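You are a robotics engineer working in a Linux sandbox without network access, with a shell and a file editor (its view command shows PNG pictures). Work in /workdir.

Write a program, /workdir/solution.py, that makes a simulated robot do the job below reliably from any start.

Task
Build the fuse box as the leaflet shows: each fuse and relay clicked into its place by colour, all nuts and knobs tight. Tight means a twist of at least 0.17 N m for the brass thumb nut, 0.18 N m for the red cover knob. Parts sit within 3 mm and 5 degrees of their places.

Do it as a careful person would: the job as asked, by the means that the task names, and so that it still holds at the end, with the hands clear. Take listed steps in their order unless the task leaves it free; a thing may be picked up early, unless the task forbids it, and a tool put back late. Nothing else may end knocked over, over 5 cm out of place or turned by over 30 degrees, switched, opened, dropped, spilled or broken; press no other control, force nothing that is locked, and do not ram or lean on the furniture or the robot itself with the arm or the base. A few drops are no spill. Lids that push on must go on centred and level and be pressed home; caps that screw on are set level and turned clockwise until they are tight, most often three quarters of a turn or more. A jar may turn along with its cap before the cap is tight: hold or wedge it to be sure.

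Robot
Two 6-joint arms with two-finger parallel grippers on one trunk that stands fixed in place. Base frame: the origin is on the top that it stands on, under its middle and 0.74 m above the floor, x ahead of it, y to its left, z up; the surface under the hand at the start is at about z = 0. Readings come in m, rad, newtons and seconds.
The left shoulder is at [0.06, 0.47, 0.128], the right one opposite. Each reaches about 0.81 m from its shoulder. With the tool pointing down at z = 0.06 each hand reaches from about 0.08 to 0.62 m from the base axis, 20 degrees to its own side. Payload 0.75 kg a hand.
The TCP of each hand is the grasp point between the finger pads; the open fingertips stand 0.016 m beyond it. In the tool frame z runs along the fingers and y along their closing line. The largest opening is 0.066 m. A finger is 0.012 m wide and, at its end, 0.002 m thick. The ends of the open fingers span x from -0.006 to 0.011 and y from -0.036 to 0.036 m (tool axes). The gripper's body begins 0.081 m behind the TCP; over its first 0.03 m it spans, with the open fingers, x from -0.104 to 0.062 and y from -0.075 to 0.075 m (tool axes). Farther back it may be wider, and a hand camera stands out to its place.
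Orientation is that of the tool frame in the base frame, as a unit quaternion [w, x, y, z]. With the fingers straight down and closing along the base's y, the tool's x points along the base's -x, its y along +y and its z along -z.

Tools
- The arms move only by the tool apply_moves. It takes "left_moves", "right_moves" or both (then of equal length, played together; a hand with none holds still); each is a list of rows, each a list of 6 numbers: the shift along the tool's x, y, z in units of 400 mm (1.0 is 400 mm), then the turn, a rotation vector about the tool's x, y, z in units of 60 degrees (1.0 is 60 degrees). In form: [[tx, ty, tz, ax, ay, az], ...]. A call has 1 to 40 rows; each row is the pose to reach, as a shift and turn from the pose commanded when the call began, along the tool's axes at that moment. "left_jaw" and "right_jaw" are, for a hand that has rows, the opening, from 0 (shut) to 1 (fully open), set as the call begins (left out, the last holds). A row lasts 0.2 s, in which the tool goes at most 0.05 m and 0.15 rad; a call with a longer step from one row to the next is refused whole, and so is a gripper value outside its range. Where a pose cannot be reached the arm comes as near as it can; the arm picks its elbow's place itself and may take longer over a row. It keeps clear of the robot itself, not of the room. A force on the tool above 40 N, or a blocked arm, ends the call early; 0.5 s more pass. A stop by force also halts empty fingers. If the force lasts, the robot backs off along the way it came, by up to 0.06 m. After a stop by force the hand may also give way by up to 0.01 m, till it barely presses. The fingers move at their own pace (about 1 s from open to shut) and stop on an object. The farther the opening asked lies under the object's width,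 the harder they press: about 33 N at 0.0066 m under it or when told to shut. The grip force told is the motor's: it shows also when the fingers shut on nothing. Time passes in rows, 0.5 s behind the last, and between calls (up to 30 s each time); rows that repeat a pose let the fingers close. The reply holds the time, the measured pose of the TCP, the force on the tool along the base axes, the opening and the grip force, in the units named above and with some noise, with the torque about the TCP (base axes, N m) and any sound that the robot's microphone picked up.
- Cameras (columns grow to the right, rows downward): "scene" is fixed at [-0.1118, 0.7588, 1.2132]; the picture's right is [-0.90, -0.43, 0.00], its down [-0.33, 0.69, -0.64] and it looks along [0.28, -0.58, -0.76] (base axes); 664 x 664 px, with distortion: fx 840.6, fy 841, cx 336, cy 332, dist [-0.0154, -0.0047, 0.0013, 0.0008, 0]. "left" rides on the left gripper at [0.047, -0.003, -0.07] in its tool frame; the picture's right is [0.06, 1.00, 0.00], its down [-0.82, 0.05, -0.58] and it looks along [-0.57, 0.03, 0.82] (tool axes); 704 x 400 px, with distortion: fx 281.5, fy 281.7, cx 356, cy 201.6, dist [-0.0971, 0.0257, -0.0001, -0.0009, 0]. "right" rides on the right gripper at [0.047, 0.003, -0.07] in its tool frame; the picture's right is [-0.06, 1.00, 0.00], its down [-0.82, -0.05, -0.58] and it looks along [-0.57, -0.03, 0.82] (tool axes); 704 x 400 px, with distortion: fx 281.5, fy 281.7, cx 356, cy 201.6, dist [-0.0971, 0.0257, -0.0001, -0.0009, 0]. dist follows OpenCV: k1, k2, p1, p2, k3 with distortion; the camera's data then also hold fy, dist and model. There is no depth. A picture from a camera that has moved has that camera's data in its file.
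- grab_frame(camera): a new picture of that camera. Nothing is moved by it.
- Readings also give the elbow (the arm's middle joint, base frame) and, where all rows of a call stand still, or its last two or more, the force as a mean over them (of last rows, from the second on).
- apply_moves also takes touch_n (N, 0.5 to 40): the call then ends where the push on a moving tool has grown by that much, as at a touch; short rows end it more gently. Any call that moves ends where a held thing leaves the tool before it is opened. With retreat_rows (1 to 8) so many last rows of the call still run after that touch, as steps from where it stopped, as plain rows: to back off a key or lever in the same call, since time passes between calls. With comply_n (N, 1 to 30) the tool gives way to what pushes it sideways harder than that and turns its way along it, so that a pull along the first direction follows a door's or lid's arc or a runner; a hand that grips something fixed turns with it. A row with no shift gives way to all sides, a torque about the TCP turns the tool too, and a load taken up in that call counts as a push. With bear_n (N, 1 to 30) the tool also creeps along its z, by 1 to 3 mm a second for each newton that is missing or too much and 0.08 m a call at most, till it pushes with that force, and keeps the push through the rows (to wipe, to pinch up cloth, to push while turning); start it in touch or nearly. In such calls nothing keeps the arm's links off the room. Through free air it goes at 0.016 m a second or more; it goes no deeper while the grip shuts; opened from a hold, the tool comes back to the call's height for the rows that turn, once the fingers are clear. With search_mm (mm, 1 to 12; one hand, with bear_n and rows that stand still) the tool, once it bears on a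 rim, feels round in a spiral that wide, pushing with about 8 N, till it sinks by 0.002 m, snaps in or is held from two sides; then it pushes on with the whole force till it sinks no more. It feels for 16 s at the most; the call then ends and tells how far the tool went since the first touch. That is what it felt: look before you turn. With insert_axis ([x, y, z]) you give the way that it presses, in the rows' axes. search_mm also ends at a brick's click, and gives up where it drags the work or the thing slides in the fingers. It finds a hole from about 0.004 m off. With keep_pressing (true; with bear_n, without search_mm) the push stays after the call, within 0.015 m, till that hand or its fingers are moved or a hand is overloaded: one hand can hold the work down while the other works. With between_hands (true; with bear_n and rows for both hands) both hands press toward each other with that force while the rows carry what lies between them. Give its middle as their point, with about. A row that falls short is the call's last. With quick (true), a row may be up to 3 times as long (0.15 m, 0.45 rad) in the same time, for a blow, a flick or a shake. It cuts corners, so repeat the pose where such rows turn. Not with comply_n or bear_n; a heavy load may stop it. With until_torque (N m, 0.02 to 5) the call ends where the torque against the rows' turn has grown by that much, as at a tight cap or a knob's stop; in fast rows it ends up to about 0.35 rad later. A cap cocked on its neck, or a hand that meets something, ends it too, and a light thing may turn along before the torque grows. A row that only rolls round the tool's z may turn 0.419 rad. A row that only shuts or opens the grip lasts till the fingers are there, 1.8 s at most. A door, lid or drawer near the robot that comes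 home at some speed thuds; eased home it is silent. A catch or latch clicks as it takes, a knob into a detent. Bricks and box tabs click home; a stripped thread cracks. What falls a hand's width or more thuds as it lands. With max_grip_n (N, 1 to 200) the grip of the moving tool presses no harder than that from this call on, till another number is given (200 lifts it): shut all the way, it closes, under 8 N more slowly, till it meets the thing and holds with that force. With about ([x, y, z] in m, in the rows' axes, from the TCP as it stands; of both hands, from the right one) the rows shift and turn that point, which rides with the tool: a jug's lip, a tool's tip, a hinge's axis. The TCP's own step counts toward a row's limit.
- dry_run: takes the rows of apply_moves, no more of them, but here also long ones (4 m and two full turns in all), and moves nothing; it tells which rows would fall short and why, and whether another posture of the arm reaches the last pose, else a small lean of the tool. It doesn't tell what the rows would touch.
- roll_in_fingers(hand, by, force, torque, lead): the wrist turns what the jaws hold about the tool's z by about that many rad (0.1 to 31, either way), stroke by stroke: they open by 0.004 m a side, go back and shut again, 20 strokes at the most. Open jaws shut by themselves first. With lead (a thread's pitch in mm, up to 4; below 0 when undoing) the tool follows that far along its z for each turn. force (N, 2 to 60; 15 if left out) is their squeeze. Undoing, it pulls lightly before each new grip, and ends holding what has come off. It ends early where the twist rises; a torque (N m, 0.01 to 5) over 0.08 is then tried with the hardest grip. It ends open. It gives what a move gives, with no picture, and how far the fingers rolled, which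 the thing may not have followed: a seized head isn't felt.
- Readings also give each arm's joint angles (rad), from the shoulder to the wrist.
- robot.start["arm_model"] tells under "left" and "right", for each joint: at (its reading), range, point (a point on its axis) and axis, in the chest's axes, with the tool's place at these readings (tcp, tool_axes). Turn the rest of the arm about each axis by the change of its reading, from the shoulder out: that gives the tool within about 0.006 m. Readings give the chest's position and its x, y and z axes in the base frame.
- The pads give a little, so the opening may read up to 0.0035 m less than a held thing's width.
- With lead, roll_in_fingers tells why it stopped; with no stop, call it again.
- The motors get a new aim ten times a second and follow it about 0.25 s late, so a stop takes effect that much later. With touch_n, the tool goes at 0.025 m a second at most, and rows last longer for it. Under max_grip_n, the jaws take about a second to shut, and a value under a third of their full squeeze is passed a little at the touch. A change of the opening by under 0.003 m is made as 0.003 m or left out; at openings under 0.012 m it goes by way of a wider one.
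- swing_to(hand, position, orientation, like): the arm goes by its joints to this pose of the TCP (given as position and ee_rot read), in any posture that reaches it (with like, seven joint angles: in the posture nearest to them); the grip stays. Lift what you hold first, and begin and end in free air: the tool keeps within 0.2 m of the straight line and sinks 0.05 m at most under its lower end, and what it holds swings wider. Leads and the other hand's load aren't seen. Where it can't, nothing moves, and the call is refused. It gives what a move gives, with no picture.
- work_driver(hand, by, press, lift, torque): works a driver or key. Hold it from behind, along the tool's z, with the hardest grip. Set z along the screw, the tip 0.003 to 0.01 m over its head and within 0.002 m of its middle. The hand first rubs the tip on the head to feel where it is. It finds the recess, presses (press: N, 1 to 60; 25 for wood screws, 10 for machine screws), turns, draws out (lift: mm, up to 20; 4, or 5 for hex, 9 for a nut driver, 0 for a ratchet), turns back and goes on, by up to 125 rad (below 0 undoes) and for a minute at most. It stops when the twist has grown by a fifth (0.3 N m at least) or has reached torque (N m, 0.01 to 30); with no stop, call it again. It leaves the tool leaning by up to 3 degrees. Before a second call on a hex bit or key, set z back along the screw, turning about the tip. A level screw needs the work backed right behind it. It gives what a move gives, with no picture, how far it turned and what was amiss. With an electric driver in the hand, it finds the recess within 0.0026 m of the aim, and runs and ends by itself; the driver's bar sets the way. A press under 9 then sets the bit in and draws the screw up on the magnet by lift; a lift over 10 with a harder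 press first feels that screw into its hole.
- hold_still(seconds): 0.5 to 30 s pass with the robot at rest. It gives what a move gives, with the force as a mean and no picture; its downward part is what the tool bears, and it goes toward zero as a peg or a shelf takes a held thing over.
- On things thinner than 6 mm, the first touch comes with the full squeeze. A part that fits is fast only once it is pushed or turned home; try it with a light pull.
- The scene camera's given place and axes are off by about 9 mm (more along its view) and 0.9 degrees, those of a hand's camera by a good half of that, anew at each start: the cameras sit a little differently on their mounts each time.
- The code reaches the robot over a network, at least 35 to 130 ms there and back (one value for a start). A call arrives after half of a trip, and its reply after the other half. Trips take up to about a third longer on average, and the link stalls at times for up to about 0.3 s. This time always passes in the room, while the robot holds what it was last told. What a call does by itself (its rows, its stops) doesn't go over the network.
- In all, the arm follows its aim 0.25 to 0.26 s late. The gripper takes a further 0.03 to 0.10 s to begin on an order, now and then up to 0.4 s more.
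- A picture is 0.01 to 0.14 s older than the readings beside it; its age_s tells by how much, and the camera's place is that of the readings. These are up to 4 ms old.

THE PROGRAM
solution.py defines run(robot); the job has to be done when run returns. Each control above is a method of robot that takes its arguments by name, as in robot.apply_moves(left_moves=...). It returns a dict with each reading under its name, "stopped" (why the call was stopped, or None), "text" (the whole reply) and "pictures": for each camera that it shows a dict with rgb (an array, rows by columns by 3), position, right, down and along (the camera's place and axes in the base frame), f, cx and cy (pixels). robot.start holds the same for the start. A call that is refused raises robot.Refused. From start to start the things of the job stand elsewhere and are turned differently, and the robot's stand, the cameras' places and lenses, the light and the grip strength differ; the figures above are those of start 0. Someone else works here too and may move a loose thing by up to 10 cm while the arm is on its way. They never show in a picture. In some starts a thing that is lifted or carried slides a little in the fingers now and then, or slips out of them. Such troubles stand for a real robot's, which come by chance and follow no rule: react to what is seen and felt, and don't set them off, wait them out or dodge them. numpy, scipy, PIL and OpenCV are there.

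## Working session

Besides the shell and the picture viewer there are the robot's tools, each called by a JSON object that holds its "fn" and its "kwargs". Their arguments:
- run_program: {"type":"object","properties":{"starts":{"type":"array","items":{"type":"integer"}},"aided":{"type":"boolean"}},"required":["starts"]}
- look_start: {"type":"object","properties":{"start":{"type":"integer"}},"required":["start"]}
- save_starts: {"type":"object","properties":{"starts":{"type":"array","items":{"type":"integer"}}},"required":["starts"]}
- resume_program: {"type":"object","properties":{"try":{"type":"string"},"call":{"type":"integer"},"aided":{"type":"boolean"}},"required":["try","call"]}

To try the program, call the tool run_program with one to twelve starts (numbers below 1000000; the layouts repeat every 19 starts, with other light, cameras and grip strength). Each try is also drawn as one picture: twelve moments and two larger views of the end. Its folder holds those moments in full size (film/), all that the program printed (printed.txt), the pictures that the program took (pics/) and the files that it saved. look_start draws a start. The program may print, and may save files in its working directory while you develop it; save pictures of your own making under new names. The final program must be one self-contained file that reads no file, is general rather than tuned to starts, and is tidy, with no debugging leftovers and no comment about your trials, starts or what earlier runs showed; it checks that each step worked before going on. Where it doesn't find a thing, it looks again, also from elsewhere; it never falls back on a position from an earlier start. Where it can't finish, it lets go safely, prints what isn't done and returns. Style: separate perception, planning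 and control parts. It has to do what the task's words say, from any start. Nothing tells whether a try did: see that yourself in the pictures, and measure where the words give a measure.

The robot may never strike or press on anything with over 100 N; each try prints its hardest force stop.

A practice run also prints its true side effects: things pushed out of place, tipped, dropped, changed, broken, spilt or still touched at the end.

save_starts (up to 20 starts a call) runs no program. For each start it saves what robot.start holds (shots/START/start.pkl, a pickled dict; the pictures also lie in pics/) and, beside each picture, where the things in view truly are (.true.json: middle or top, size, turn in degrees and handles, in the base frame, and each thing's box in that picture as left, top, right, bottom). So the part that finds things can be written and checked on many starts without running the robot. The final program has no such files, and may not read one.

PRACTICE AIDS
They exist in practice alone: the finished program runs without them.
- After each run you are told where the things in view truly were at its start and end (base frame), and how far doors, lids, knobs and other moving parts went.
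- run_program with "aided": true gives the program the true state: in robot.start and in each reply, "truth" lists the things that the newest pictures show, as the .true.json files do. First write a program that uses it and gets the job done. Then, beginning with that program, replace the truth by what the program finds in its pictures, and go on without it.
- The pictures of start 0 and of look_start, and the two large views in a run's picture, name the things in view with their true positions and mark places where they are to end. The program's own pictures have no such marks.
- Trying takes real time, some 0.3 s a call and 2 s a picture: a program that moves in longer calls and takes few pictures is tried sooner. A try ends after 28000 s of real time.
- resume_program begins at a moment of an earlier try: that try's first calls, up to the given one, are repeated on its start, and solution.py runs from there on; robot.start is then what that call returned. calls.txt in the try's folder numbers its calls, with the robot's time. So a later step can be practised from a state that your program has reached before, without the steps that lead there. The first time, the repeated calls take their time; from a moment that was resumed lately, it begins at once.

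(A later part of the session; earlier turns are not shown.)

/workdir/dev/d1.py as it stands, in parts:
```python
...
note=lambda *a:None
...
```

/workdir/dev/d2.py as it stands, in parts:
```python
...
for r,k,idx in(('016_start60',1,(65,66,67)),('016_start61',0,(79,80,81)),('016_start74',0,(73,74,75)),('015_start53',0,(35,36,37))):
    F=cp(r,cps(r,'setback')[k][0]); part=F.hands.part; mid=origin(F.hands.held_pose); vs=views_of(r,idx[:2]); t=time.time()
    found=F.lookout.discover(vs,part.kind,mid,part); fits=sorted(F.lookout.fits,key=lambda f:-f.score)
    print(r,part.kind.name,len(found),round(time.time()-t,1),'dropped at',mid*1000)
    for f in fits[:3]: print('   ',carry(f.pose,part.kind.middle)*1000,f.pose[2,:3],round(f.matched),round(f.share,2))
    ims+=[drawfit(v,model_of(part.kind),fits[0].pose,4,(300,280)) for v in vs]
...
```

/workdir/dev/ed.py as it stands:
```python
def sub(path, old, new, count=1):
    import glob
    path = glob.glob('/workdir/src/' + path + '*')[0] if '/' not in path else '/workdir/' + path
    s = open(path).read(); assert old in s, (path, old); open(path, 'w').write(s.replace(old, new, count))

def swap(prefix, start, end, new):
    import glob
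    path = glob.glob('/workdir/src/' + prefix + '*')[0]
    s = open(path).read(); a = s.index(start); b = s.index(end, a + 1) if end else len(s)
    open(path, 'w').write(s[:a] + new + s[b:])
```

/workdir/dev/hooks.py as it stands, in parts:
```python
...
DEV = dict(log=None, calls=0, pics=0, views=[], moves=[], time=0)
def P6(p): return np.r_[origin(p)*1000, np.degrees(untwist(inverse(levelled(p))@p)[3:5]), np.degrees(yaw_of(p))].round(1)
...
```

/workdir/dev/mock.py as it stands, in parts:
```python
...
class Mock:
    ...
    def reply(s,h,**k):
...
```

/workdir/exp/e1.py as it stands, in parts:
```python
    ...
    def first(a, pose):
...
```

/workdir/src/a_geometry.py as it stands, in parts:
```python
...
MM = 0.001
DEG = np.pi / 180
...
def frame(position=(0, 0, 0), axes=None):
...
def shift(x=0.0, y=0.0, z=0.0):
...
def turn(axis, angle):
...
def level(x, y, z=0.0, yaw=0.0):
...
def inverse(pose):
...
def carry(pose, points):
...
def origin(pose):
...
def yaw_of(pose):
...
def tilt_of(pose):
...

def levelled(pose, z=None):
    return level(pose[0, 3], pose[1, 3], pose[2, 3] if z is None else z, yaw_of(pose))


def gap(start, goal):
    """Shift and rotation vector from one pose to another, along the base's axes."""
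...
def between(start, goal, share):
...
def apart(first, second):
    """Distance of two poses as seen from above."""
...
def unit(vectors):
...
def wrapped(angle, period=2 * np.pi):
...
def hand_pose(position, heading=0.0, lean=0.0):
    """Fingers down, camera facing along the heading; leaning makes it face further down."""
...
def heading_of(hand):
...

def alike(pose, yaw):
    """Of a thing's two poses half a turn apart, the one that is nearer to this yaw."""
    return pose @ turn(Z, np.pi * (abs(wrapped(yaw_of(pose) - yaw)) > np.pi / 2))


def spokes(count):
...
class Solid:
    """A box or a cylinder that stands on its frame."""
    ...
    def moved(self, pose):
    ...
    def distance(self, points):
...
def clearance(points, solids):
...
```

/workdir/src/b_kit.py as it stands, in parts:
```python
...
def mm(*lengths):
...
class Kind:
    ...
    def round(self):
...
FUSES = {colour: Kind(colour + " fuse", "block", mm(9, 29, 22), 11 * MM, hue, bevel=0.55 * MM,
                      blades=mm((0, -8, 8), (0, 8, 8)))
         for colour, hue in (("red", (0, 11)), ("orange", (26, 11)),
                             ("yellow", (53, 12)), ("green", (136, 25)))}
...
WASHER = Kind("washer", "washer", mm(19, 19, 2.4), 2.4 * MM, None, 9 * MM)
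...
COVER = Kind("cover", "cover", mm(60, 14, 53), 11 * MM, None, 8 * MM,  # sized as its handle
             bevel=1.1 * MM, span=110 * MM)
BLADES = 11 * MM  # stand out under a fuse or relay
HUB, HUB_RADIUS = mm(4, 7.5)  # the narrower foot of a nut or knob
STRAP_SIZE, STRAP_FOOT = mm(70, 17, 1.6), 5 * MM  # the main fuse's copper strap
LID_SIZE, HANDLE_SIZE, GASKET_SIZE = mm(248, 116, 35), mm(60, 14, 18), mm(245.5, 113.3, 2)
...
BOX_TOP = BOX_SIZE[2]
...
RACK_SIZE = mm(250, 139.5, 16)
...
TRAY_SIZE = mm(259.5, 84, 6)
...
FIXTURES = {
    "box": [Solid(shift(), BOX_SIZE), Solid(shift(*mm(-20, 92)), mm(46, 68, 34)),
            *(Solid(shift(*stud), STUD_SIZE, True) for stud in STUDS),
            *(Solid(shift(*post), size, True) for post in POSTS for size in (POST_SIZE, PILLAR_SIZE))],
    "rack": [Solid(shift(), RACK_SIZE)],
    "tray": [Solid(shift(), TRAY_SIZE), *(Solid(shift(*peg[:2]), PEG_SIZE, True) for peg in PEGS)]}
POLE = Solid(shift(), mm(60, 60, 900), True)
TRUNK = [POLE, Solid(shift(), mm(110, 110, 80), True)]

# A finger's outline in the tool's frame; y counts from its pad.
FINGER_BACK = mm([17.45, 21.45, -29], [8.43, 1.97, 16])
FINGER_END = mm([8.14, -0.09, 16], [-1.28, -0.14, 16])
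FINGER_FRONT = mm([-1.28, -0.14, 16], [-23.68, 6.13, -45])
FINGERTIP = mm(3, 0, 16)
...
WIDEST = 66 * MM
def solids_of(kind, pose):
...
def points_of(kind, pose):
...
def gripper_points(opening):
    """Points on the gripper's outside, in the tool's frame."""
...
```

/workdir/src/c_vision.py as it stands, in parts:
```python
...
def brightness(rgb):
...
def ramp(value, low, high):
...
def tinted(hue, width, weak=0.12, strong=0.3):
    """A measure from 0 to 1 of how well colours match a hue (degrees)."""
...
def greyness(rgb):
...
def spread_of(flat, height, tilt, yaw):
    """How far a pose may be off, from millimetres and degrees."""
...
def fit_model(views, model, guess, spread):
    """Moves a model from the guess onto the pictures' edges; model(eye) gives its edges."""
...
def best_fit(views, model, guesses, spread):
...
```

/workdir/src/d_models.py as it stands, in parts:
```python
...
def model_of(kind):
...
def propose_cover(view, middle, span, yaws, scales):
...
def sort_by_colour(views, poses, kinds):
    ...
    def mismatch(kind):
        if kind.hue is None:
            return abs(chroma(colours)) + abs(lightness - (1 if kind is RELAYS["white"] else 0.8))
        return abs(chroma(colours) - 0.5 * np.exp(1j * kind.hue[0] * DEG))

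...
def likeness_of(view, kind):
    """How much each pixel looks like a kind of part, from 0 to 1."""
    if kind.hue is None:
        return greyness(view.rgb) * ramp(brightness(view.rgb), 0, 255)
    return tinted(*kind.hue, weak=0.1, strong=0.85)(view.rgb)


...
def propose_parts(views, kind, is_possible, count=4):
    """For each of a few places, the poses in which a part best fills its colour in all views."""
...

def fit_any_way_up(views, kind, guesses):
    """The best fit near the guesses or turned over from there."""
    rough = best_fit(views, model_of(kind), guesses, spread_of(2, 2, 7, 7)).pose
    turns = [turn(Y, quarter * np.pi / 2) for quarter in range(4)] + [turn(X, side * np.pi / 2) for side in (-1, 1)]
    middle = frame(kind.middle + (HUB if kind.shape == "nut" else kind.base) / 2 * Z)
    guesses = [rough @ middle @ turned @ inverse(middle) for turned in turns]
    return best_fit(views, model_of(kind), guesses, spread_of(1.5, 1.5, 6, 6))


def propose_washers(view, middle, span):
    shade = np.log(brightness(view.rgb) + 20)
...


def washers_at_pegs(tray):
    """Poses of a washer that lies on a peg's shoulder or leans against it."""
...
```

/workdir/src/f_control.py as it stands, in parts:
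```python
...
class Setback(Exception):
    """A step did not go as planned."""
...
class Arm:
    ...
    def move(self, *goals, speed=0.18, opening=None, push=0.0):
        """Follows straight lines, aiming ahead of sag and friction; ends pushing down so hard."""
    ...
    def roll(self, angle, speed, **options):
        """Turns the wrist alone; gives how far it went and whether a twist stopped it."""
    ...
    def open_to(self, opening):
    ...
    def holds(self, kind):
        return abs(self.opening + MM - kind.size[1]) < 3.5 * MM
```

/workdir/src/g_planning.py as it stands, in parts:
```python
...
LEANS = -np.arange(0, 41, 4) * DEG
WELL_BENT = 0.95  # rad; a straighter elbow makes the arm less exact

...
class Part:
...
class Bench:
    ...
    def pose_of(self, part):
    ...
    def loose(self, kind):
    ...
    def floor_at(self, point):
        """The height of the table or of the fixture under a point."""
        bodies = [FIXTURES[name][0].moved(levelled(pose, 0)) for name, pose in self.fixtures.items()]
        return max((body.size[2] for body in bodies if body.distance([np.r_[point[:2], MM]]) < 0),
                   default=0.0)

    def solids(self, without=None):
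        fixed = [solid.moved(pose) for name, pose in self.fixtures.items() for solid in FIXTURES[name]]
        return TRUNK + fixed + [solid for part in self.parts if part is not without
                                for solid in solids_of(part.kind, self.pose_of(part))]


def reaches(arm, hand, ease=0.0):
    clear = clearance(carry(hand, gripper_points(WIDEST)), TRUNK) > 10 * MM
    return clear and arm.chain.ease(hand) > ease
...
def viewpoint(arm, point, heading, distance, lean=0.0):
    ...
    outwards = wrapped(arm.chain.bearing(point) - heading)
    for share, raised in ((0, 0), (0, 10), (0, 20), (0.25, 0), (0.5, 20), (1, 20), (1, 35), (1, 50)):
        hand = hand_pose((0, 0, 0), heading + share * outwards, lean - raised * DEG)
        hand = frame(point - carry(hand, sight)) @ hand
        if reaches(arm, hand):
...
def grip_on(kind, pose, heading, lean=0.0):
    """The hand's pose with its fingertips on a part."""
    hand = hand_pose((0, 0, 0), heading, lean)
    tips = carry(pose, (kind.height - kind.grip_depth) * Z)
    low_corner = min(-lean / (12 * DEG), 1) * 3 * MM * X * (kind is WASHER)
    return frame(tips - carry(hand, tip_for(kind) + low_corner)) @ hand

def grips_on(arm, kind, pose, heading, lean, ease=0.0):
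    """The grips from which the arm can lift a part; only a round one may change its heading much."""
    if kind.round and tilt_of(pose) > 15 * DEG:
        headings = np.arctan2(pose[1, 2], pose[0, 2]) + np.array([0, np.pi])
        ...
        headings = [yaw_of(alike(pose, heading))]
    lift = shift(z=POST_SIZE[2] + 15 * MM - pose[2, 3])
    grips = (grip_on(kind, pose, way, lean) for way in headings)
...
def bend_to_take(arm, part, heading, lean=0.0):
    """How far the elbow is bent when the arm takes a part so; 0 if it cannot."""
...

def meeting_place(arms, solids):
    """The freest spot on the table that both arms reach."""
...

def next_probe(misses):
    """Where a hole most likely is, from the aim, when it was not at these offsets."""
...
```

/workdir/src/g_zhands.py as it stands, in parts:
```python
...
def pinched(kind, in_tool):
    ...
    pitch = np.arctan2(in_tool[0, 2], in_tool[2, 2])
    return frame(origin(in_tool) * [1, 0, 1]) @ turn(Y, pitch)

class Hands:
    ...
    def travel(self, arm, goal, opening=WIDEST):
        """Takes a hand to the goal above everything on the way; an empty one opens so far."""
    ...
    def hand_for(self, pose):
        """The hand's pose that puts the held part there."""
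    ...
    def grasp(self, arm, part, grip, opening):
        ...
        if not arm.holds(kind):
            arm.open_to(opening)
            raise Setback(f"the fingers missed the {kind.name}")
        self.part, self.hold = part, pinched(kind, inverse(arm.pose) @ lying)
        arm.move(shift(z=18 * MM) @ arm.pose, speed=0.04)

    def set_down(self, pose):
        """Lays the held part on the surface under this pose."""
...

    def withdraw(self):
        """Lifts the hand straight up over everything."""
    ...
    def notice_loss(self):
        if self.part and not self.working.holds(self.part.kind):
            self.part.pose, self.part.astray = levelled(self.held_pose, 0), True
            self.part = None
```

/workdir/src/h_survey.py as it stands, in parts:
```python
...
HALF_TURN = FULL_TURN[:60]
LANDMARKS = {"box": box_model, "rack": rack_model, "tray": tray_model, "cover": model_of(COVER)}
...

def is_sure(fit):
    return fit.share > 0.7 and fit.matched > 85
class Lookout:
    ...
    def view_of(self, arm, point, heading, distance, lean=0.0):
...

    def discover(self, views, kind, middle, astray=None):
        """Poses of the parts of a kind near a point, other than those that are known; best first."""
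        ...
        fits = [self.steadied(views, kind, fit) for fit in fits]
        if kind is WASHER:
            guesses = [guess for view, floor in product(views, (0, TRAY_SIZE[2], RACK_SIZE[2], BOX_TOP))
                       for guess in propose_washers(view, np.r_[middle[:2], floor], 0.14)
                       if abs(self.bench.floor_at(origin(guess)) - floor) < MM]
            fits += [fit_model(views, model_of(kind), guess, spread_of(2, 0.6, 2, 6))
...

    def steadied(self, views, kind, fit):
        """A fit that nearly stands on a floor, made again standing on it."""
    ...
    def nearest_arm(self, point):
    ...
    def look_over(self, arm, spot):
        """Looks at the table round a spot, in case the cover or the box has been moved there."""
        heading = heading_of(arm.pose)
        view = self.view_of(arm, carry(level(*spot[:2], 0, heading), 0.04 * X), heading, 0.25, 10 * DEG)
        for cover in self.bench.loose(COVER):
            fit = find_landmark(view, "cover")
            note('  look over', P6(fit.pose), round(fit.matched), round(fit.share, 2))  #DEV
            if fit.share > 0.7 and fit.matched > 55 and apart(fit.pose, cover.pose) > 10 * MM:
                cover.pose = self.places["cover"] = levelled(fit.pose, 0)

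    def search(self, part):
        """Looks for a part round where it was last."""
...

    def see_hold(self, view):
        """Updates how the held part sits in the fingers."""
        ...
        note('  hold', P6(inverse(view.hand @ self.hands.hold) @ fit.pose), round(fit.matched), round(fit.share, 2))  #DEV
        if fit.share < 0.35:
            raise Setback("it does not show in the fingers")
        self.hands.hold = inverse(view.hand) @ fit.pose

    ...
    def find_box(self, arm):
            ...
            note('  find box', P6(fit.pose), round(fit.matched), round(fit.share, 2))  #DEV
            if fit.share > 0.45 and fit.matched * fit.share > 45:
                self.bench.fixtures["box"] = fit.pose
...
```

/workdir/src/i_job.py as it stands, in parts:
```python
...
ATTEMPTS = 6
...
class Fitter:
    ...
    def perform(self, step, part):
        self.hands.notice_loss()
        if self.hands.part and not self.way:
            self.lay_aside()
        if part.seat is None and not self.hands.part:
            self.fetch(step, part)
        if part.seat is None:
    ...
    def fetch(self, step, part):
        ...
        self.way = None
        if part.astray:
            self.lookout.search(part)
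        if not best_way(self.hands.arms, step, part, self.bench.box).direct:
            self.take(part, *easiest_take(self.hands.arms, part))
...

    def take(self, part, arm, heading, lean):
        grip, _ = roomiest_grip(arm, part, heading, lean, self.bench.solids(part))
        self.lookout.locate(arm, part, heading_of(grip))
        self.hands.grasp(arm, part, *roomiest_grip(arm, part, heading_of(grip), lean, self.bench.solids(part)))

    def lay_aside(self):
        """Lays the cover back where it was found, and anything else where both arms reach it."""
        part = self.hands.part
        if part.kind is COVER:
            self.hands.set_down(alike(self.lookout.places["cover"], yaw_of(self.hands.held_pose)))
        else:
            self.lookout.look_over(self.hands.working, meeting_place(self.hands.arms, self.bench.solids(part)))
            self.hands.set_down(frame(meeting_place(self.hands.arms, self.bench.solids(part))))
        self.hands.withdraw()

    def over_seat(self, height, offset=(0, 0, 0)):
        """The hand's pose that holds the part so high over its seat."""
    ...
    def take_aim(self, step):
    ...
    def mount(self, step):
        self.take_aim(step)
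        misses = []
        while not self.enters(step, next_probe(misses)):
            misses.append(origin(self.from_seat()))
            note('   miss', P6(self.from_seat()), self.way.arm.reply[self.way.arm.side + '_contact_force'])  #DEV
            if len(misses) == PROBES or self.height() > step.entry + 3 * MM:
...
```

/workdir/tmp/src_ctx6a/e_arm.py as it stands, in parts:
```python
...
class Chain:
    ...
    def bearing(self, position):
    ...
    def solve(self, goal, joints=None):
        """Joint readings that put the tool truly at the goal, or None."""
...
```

View /workdir/tmp/a.png

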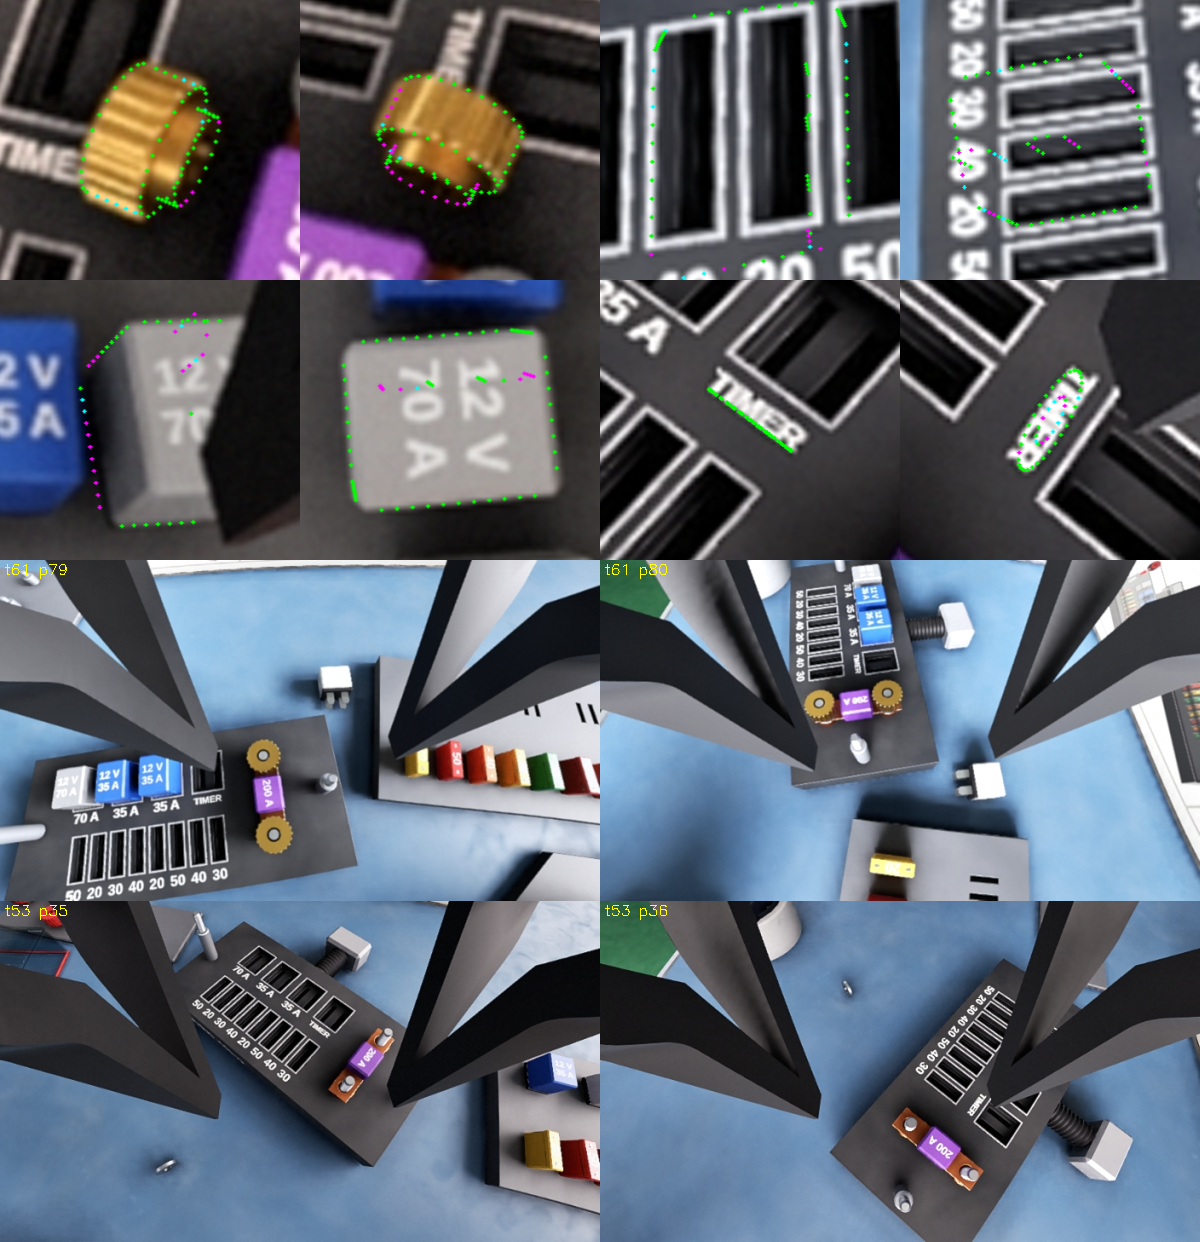

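```bash
cd /workdir/dev; cat > p3.py <<'E'
from ed import *
# ---- kit
sub('b_','mm(4, 7.5)','mm(4, 6)')
sub('b_','''TRUNK = [POLE, Solid(shift(), mm(110, 110, 80), True)]
''','''TRUNK = [POLE, Solid(shift(), mm(110, 110, 80), True)]
PEDESTALS = [Solid(shift(*mm(60, side * 470)), size, True)
             for side in (-1, 1) for size in (mm(230, 230, 20), mm(130, 130, 90))]
LEAFLET_ZONE = Solid(shift(0.45, -0.2) @ turn(Y, 25 * DEG) @ shift(0.1), mm(200, 600, 330))
''')
sub('a_','''def levelled(''','''def is_upright(pose, within):
    return pose[2, 2] > np.cos(within)


def levelled(''')
# ---- perception
sub('d_','''        return greyness(view.rgb) * ramp(brightness(view.rgb), 0, 255)
    return tinted(*kind.hue, weak=0.1, strong=0.85)(view.rgb)
''','''        likeness = greyness(view.rgb) * ramp(brightness(view.rgb), 0, 255)
    else:
        likeness = tinted(*kind.hue, weak=0.1, strong=0.85)(view.rgb)
        likeness = cv2.morphologyEx(likeness, cv2.MORPH_CLOSE, np.ones((5, 5)))
    return cv2.morphologyEx(likeness, cv2.MORPH_OPEN, np.ones((int(kind.size.min() / MM / 2) | 1,) * 2))
''')
sub('d_','''    if kind.hue is None:
        likeness''','''    if kind is WASHER:
        likeness = ramp(np.linalg.norm(view.rgb - cv2.medianBlur(np.uint8(view.rgb), 61), axis=-1), 10, 90)
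    elif kind.hue is None:
        likeness''')
swap('d_','def fit_any_way_up','def propose_washers','''def fits_any_way_up(views, kind, guesses):
    """The best fit near the guesses, and fits that are turned over from there."""
    rough = best_fit(views, model_of(kind), guesses, spread_of(2, 2, 7, 7)).pose
    turns = [turn(Y, quarter * np.pi / 2) for quarter in range(4)] + [turn(X, side * np.pi / 2) for side in (-1, 1)]
    middle = frame(kind.middle + (HUB if kind.shape == "nut" else kind.base) / 2 * Z)
    return [fit_model(views, model_of(kind), rough @ middle @ turned @ inverse(middle), spread_of(1.5, 1.5, 5, 5))
            for turned in turns]


''')
swap('h_','    def discover','    def steadied','''    def discover(self, views, kind, middle, astray=None, least=0.6):
        """Poses of the parts of a kind near a point, other than those that are known; best first."""
        known = [carry(self.bench.pose_of(part), part.kind.middle) for part in self.bench.parts
                 if part is not astray and part.kind is not COVER]
        solids = self.bench.solids(astray)

        def is_possible(point):
            return (np.hypot(*(point - middle)[:2]) < 0.16 and -5 * MM < point[2] < 0.095
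                    and all(np.linalg.norm(point - other) > 8 * MM for other in known)
                    and clearance(point[None], solids) > min(kind.size.min() / 2 - 5 * MM, 3 * MM))

        def merit(fit):
            return fit.score * fit.share * plausibility(kind, fit.pose, solids)

        fits = [self.steadied(views, kind, fit) for guesses in propose_parts(views, kind, is_possible)
                for fit in fits_any_way_up(views, kind, guesses)]
        if kind is WASHER:
            guesses = [guess for view, floor in product(views, (0, TRAY_SIZE[2], RACK_SIZE[2], BOX_TOP, LID_SIZE[2]))
                       for guess in propose_washers(view, np.r_[middle[:2], floor], 0.14)
                       if abs(self.bench.floor_at(origin(guess)) - floor) < MM]
            fits += [fit_model(views, model_of(kind), guess, spread_of(2, 0.6, 2, 6))
                     for guess in guesses + washers_at_pegs(self.bench.fixtures["tray"])]
        found = []
        for fit in sorted(fits, key=merit, reverse=True):
            if fit.share > least and merit(fit) > 20 and is_possible(carry(fit.pose, kind.middle)):
                is_flipped = kind is WASHER and fit.pose[2, 2] < 0
                found.append(fit.pose @ shift(z=kind.height) @ turn(X, np.pi) if is_flipped else fit.pose)
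                known.append(carry(fit.pose, kind.middle))
                note('   discovered', kind.name, carry(fit.pose, kind.middle) * 1000, fit.pose[2, :3], round(fit.matched), round(fit.share, 2), round(merit(fit)))  #DEV
        self.fits = [(merit(fit), fit) for fit in sorted(fits, key=merit, reverse=True)][:6]  #DEV
        return found

''')
swap('h_','    def search','    def see_hold','''    def views_round(self, spot, swivels, distance, lean):
        arm = self.nearest_arm(spot)
        return [self.view_of(arm, spot, arm.chain.bearing(spot) + swivel * DEG, distance, lean)
                for swivel in swivels]

    def candidates(self, part, middle):
        """Poses of a missing part near a point, as they show from close by."""
        views = self.views_round(middle, (-50, 50), 0.22 + 0.5 * part.kind.span, 12 * DEG)
        if part.kind is COVER:
            fit = find_fallen_cover(views, middle)
            note('   cover?', P6(fit.pose), round(fit.matched), round(fit.share, 2))  #DEV
            yield from [fit.pose] * is_sure(fit)
            return
        for pose in self.discover(views, part.kind, middle, part, least=0.5)[:2]:
            spot = carry(pose, part.kind.middle)
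            yield from self.discover(self.views_round(spot, (110, 0, -110), 0.16, 0), part.kind, spot, part)

    def search(self, part):
        """Looks for a part round where it was last."""
        for offset in np.vstack([np.zeros(3), 0.1 * spokes(5), 0.21 * spokes(8)]):
            middle = np.clip(origin(part.pose) + offset, [0.1, -0.62, 0], [0.42, 0.6, 0])
            with suppress(Setback):
                for pose in self.candidates(part, middle):
                    part.pose, part.astray = pose, False
                    return
        raise Setback(f"the {part.kind.name} was not found")

    def locate(self, arm, part, grip):
        """Takes a close look at a loose part from near a grip, and updates its pose."""
        kind, heading = part.kind, heading_of(grip)
        stances, spread = [(heading, 0)], spread_of(2, 0.4 if kind.shape in ("block", "washer") else 1.2, 0.3, 2)
        if not is_upright(part.pose, 6 * DEG):
            stances, spread = [(heading + 60 * DEG, 0), (heading, 0.7 * lean_of(grip))], spread_of(2, 2, 3, 3)
        views = [self.view_of(arm, carry(part.pose, kind.height * Z), way, 0.19 if kind is COVER else 0.135,
                              lean + 10 * DEG) for way, lean in stances]
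        guesses = [frame(offset) @ part.pose for offset in (np.zeros(3), *4 * MM * spokes(5))]
        fit = best_fit(views, model_of(kind), guesses, spread)
        note('locate', kind.name, P6(fit.pose), gap(part.pose, fit.pose)[:3] * 1000, round(fit.matched), round(fit.share, 2))  #DEV
        if fit.share < (0.35 if kind.base else 0.5) or fit.matched < 20:
            part.astray = True
            raise Setback(f"the {kind.name} is not where it was")
        part.pose = fit.pose

''')
sub('h_','''def is_sure(fit):''','''def find_fallen_cover(views, middle):
    """The best fit of the cover, which may lie askew on other things."""
    guesses = [guess @ turn(Y, tip * DEG) for view in views for tip in (-12, 0, 12)
               for guess in propose_cover(view, middle, 0.2, HALF_TURN, (1, 1.07, 1.14, 1.21))]
    rough = best_fit(views, LANDMARKS["cover"], guesses, spread_of(6, 8, 8, 3))
    return fit_model(views, LANDMARKS["cover"], rough.pose, spread_of(3, 4, 4, 2))


def is_sure(fit):''')
sub('h_','''        if fit.share < 0.35:
            raise Setback("it does not show in the fingers")''','''        if fit.share < 0.35:
            self.hands.part.astray = True
            raise Setback("it does not show in the fingers")''')
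sub('h_','fit.matched * fit.share > 45','fit.score > 45')
sub('a_','''def alike(''','''def lean_of(hand):
    return np.arctan2(hand[2, 0], -hand[2, 2])


def alike(''')
# ---- planning
sub('g_p','''        bodies = [FIXTURES[name][0].moved(levelled(pose, 0)) for name, pose in self.fixtures.items()]
''','''        bodies = [FIXTURES[name][0].moved(levelled(pose, 0)) for name, pose in self.fixtures.items()]
        bodies += [Solid(levelled(cover.pose, 0), LID_SIZE) for cover in self.loose(COVER)]
''')
sub('g_p','"""The height of the table or of the fixture under a point."""','"""The height of the table or of the large thing under a point."""')
sub('g_p','return TRUNK + fixed + [solid for part in self.parts if part is not without\n                                for','return TRUNK + PEDESTALS + fixed + [solid for part in self.parts if part is not without\n                                            for')
sub('g_p','''def reaches(arm, hand, ease=0.0):
    clear = clearance(carry(hand, gripper_points(WIDEST)), TRUNK) > 10 * MM''','''def plausibility(kind, pose, solids):
    """1 for a part that rests on something; less if it floats or is sunk in."""
    gaps = [min(points[:, 2].min(), clearance(points, solids))
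            for points in map(Solid.points, solids_of(kind, pose))]
    return 1 - 0.75 * ramp(max(min(gaps), -gaps[0]), 2.5 * MM, 9 * MM)


def reaches(arm, hand, ease=0.0):
    clear = clearance(carry(hand, gripper_points(WIDEST)), TRUNK + [LEAFLET_ZONE]) > 10 * MM''')
swap('g_p','    for share, raised in','        hand = frame(point','''    options = (0, 0), (0, 10), (0, 20), (0.25, 0), (0.5, 20), (1, 20), (1, 35), (1, 50)
    for swivel, (share, raised) in product((0, 1, -1, 2, -2), options):
        hand = hand_pose((0, 0, 0), heading + swivel + share * outwards, lean - raised * DEG)
''')
sub('g_p','''    hand = hand_pose((0, 0, 0), heading, lean)
    tips =''','''    hand = hand_pose((0, 0, 0), heading, lean)
    if not kind.round:
        hand = frame(axes=(pose @ inverse(levelled(pose)) @ hand)[:3, :3])
    tips =''')
swap('g_p','    if kind.round and tilt_of','    lift = shift','''    headings = heading + np.arange(0, 360, 15) * DEG if kind.round else [yaw_of(alike(pose, heading))]
''')
swap('g_p','def meeting_place','def next_probe','''def stands(part):
    """Whether a part is upright enough to be taken and mounted as it is."""
    return part.kind is COVER or is_upright(part.pose, (6 if part.kind.round else 20) * DEG)


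def righting(kind, slant):
    """For a part held at a slant: the quarter turns from upright at which it can be laid, and the lean."""
    for quarters in range(3):
        lean = slant - np.sign(slant) * quarters * np.pi / 2
        slack = 25 * DEG if quarters or kind.shape != "block" else PROPPED * (kind in FUSES.values())
        if abs(lean) - slack < STEEPEST:
            return quarters, lean, np.sign(lean) * max(min(abs(lean), 15 * DEG), abs(lean) - slack)


def side_grips(part):
    """Grips across a part that lies any way up, each with the part's width there."""
    kind, pose = part.kind, part.pose
    if not kind.round:
        ways = [(side * pose[:3, axis], kind.size[axis]) for axis in (1, 0) for side in (1, -1)]
    else:
        across = unit(np.cross(Z, pose[:3, 2] + 1e-6))
        ways = [(turn(pose[:3, 2], angle * DEG)[:3, :3] @ across, kind.size[1]) for angle in range(0, 360, 30)]
    floor = solids_of(kind, pose)[0].points()[:, 2].min()
    for (way, width), lean, depth in product(ways, np.arange(-40, 41, 10) * DEG, mm(6, 2.5)):
        if abs(way[2]) < 0.72:
            down = unit(way * way[2] - Z)
            hand = frame(axes=np.column_stack([np.cross(way, down), way, down])) @ turn(Y, lean)
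            pinch = carry(pose, max(kind.height - depth, kind.height / 2) * Z)
            hand = frame(pinch - carry(hand, FINGERTIP - 4 * MM * Z)) @ hand
            yield shift(z=max(0, floor + MM - carry(hand, FINGER_END)[:, 2].min())) @ hand, width


def righting_grip(arms, part, solids):
    """Arm, grip and opening for taking a fallen part so that it can be laid down more upright."""
    choices = []
    solids = solids + solids_of(part.kind, part.pose)[1:]
    for (grip, width), play in product(side_grips(part), mm(10, 5)):
        points = carry(shift(z=MM) @ grip, gripper_points(width + play))
        room = min(clearance(points, solids), points[30:, 2].min() - 4 * MM, 2 * MM) + play / 5
        quarters, _, lean = righting(part.kind, np.arccos(np.clip(-grip[:3, 2] @ part.pose[:3, 2], -1, 1)))
        cost = 4 * quarters + lean ** 2 + tilt_of(grip) ** 2 + (width != part.kind.size[1]) - room / MM
        choices.append((cost, grip, width + play))
    for _, grip, opening in sorted(choices, key=lambda choice: choice[0]):
        for arm in sorted(arms, key=lambda arm: np.linalg.norm(origin(grip) - arm.chain.shoulder)):
            if works_at(arm, grip):
                return arm, grip, opening
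    raise Setback(f"the {part.kind.name} is out of reach")


def works_at(arm, hand):
    return (reaches(arm, hand, 0.05) and reaches(arm, shift(z=0.09 - hand[2, 3]) @ hand)
            and arm.chain.solve(hand)[2] > 0.7 * WELL_BENT)


def free_spots(arms, solids):
    """Spots on the bare table; first those with most room that suit all these arms."""
    spots = np.array(list(product(np.arange(0.1, 0.41, 0.01), np.arange(-0.64, 0.4, 0.01), [0.003])))
    room = np.min([solid.distance(spots) - min(solid.size[2], 0.1) * 0.7 for solid in solids], 0)
    stretch = np.max([abs(np.linalg.norm((spots - arm.chain.shoulder)[:, :2], axis=1) - 0.35) for arm in arms], 0)
    costs = 0.3 * stretch - np.minimum(room, 0.05) + (stretch > 0.22) + (room < 10 * MM)
    while costs.min() < 0.5:
        spot = spots[costs.argmin()]
        costs[np.linalg.norm(spots - spot, axis=1) < 0.025] = 1
        yield spot * [1, 1, 0]


def props(rack):
    """Poses of a fuse that stands on its blades and leans against a wall of the rack."""
    for quarter in range(4):
        depth, length = np.roll(RACK_SIZE[:2], quarter) / 2
        for along in np.arange(-length + 0.02, length - 0.015, 0.025):
            foot = rack @ turn(Z, quarter * np.pi / 2) @ shift(depth + 5.5 * MM, along)
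            for flip in (0, np.pi):
                yield foot @ turn(Y, -PROPPED) @ shift(z=BLADES) @ turn(Z, flip), 10 * MM * foot[:3, 0]


def lowered(hand, kind, hold, spot):
    """The hand's pose, shifted so that its part is at a spot and just down on the table."""
    lowest = min(points_of(kind, hand @ hold)[:, 2].min(), carry(hand, FINGER_END)[:, 2].min())
    return frame(spot - np.r_[carry(hand @ hold, kind.middle)[:2], lowest]) @ hand


def resting_place(arm, arms, kind, hold, bench, solids):
    """The hand's pose for laying its part down as upright as can be, and the side to come from."""
    body = gripper_points(arm.opening + 9 * MM)

    def suits(hand):
        points = carry(hand, body)
        return (clearance(points, solids) > MM and clearance(points[body[:, 2] < -0.02], solids) > 7 * MM
                and works_at(arm, hand))

    slant = wrapped(-np.pi - np.arctan2(hold[0, 2], hold[2, 2]))
    quarters, exact, lean = righting(kind, slant)
    if not quarters and kind in FUSES.values():
        options = [(pose @ inverse(hold), aside) for pose, aside in props(bench.fixtures["rack"])
                   if clearance(points_of(kind, frame(aside) @ pose), solids) > 4 * MM]
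        for hand, aside in sorted(options, key=lambda option: round(tilt_of(option[0]), 1)):
            if suits(hand) and suits(frame(aside) @ hand):
                return hand, aside
    takers = arms if kind.shape != "block" and not quarters and abs(lean) < 25 * DEG else [arm]
    for spot in free_spots(takers, solids):
        for heading in sorted(np.arange(-150, 181, 30) * DEG, key=abs):
            hand = lowered(hand_pose(spot, heading, lean), kind, hold, spot)
            laid = Part(kind, lowered(hand_pose(spot, heading, exact), kind, hold, spot) @ hold)
            if not suits(hand):
                continue
            if not quarters and all(bend_to_take(taker, laid, heading) for taker in takers):
                return hand, np.zeros(3)
            if quarters and -righting_grip(takers, laid, solids)[1][:3, 2] @ laid.pose[:3, 2] > 0.45 - (quarters - 1) * 1.4:
                return hand, np.zeros(3)
    raise Setback("there is no room to lay it down")


''')
sub('g_p','WELL_BENT =','STEEPEST = 52 * DEG  # lean of a hand that lays a part down\nPROPPED = 11 * DEG  # slant of a fuse that leans against the rack\nWELL_BENT =')
# ---- control
sub('f_','return abs(self.opening + MM - kind.size[1]) < 3.5 * MM','return abs(self.opening + MM - kind.size[:2]).min() < 3.5 * MM')
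sub('g_z','''    return frame(origin(in_tool) * [1, 0, 1]) @ turn(Y, pitch)''','''    crosswise = not kind.round and abs(in_tool[1, 0]) > 0.7
    return frame(origin(in_tool) * [1, 0, 1]) @ turn(Y, pitch) @ turn(Z, crosswise * np.pi / 2)''')
sub('g_z','''            arm.open_to(opening)
''','''            arm.open_to(opening)
            part.astray = True
''')
swap('g_z','    def set_down','    def withdraw','''    def set_down(self, hand, aside=(0, 0, 0)):
        """Lays the held part on the table, coming from above and from aside."""
        arm, part = self.working, self.part
        self.travel(arm, frame(aside + 15 * MM * Z) @ hand)
        arm.move(hand, speed=0.04)
        note('  laid', part.kind.name, P6(self.held_pose), 'lean', round(lean_of(hand) / DEG), arm.reply[arm.side + '_contact_force'])  #DEV
        self.let_go()
        part.pose = levelled(part.pose, 0)
        self.withdraw()

    def let_go(self, seat=None):
        part, self.part = self.part, None
        part.pose, part.seat = self.held_pose, seat
        self.working.open_to(self.working.opening + 9 * MM)

''')
sub('g_z','''            self.part.pose, self.part.astray = levelled(self.held_pose, 0), True
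''','''            share = min(1.0, 0.04 / (apart(self.held_pose, self.part.pose) + MM))
            self.part.pose, self.part.astray = levelled(between(self.held_pose, self.part.pose, share), 0), True
''')
# ---- job
sub('i_','''        if self.hands.part and not self.way:''','''        if self.hands.part and (part.astray or not self.way):''')
sub('i_','''        if part.astray:
            self.lookout.search(part)
''','''        self.set_upright(part)
''')
sub('i_','''            self.lay_aside()
        way = self.way''','''            self.lay_aside()
            self.set_upright(part)
        way = self.way''')
sub('i_','''    def take(self, part, arm''','''    def set_upright(self, part):
        """Finds a part that is astray, and turns one that has fallen over, a quarter turn at a time."""
        for _ in range(ATTEMPTS):
            if part.astray:
                self.lookout.search(part)
            if stands(part):
                return
            arm, grip, _ = righting_grip(self.hands.arms, part, self.bench.solids(part))
            self.lookout.locate(arm, part, grip)
            arm, grip, opening = righting_grip([arm], part, self.bench.solids(part))
            note('RIGHTING', part.pose[2, :3], arm.side, round(heading_of(grip) / DEG), round(lean_of(grip) / DEG), opening)  #DEV
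            self.hands.grasp(arm, part, grip, opening)
            self.lay_aside()
        raise Setback("it does not stay upright")

    def take(self, part, arm''')
sub('i_','self.lookout.locate(arm, part, heading_of(grip))','self.lookout.locate(arm, part, grip)')
swap('i_','    def lay_aside','    def over_seat','''    def lay_aside(self):
        """Lays the cover back where it was found, and anything else on a free spot."""
        hands, part = self.hands, self.hands.part
        if part.kind is COVER:
            return hands.set_down(hands.hand_for(alike(self.lookout.places["cover"], yaw_of(hands.held_pose))))
        place = partial(resting_place, hands.working, hands.arms, part.kind, hands.hold, self.bench)
        self.lookout.look_over(hands.working, origin(place(self.bench.solids(part))[0]))
        hands.set_down(*place(self.bench.solids(part)))
        part.astray |= part.kind.shape == "block" or hands.hold[2, 2] > -0.75

''')
sub('i_','''        self.take_aim(step)
        misses''','''        self.take_aim(step)
        if step.kind.shape == "nut" and tilt_of(self.hands.hold) > 7 * DEG:
            self.lay_aside()
            raise Setback("it has tipped in the fingers")
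        misses''')
sub('h_','''        heading = heading_of(arm.pose)
        view = self.view_of(arm, carry(level(*spot[:2], 0, heading), 0.04 * X), heading, 0.25, 10 * DEG)
        for cover in self.bench.loose(COVER):
''','''        heading = heading_of(arm.pose)
        for cover in self.bench.loose(COVER):
            if apart(cover.pose, frame(spot)) > 0.35:
                return
            view = self.view_of(arm, carry(level(*spot[:2], 0, heading), 0.04 * X), heading, 0.25, 10 * DEG)
''')
sub('h_','in case the cover or the box has been','in case the cover has been')
E
python3 p3.py; sed -i 's/fits=sorted(F.lookout.fits,key=lambda f:-f.score)/fits=[f for m,f in F.lookout.fits]/; s/for f in fits\[:3\]: print(/for m,f in F.lookout.fits[:3]: print(round(m),/; s/mid=origin(F.hands.held_pose)/F.hands.notice_loss(); mid=origin(part.pose)/' d2.py; python3 d2.py
```

```text
016_start60 brass nut 2 2.7 dropped at [ 274.82 -168.79    0.  ]
49     [ 291.33 -168.89   39.48] [-0.96  0.06  0.26] 109 0.68
38     [ 292.76 -171.65   47.  ] [-0.96  0.08  0.27] 111 0.68
30     [ 292.38 -167.22   41.93] [ 1.    0.07 -0.05] 91 0.58
016_start61 white relay 0 2.3 dropped at [ 245.22 -248.41    0.  ]
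28     [ 299.3  -229.9    15.19] [0.92 0.01 0.38] 86 0.57
25     [ 301.8  -229.52   15.62] [-0.44 -0.02  0.9 ] 79 0.56
21     [ 301.06 -229.8    17.06] [-0.87 -0.02 -0.5 ] 78 0.51
016_start74 grey relay 1 1.7 dropped at [ 290.52 -278.6     0.  ]
32     [ 289.69 -288.33   41.72] [-0.11 -0.01 -0.99] 88 0.73
25     [ 289.79 -286.5    40.3 ] [ 1.    0.01 -0.1 ] 75 0.58
21     [ 289.85 -288.98   39.93] [-0.99  0.01  0.1 ] 63 0.58
015_start53 washer 1 2.4 dropped at [ 205.53 -118.55    0.  ]
39     [ 260.91 -197.13   45.32] [-0.98 -0.02  0.2 ] 71 0.74
18     [ 227.31 -180.87   39.91] [0.43 0.06 0.9 ] 55 0.57
18     [ 227.29 -180.86   39.92] [-0.43  0.07 -0.9 ] 55 0.57
```

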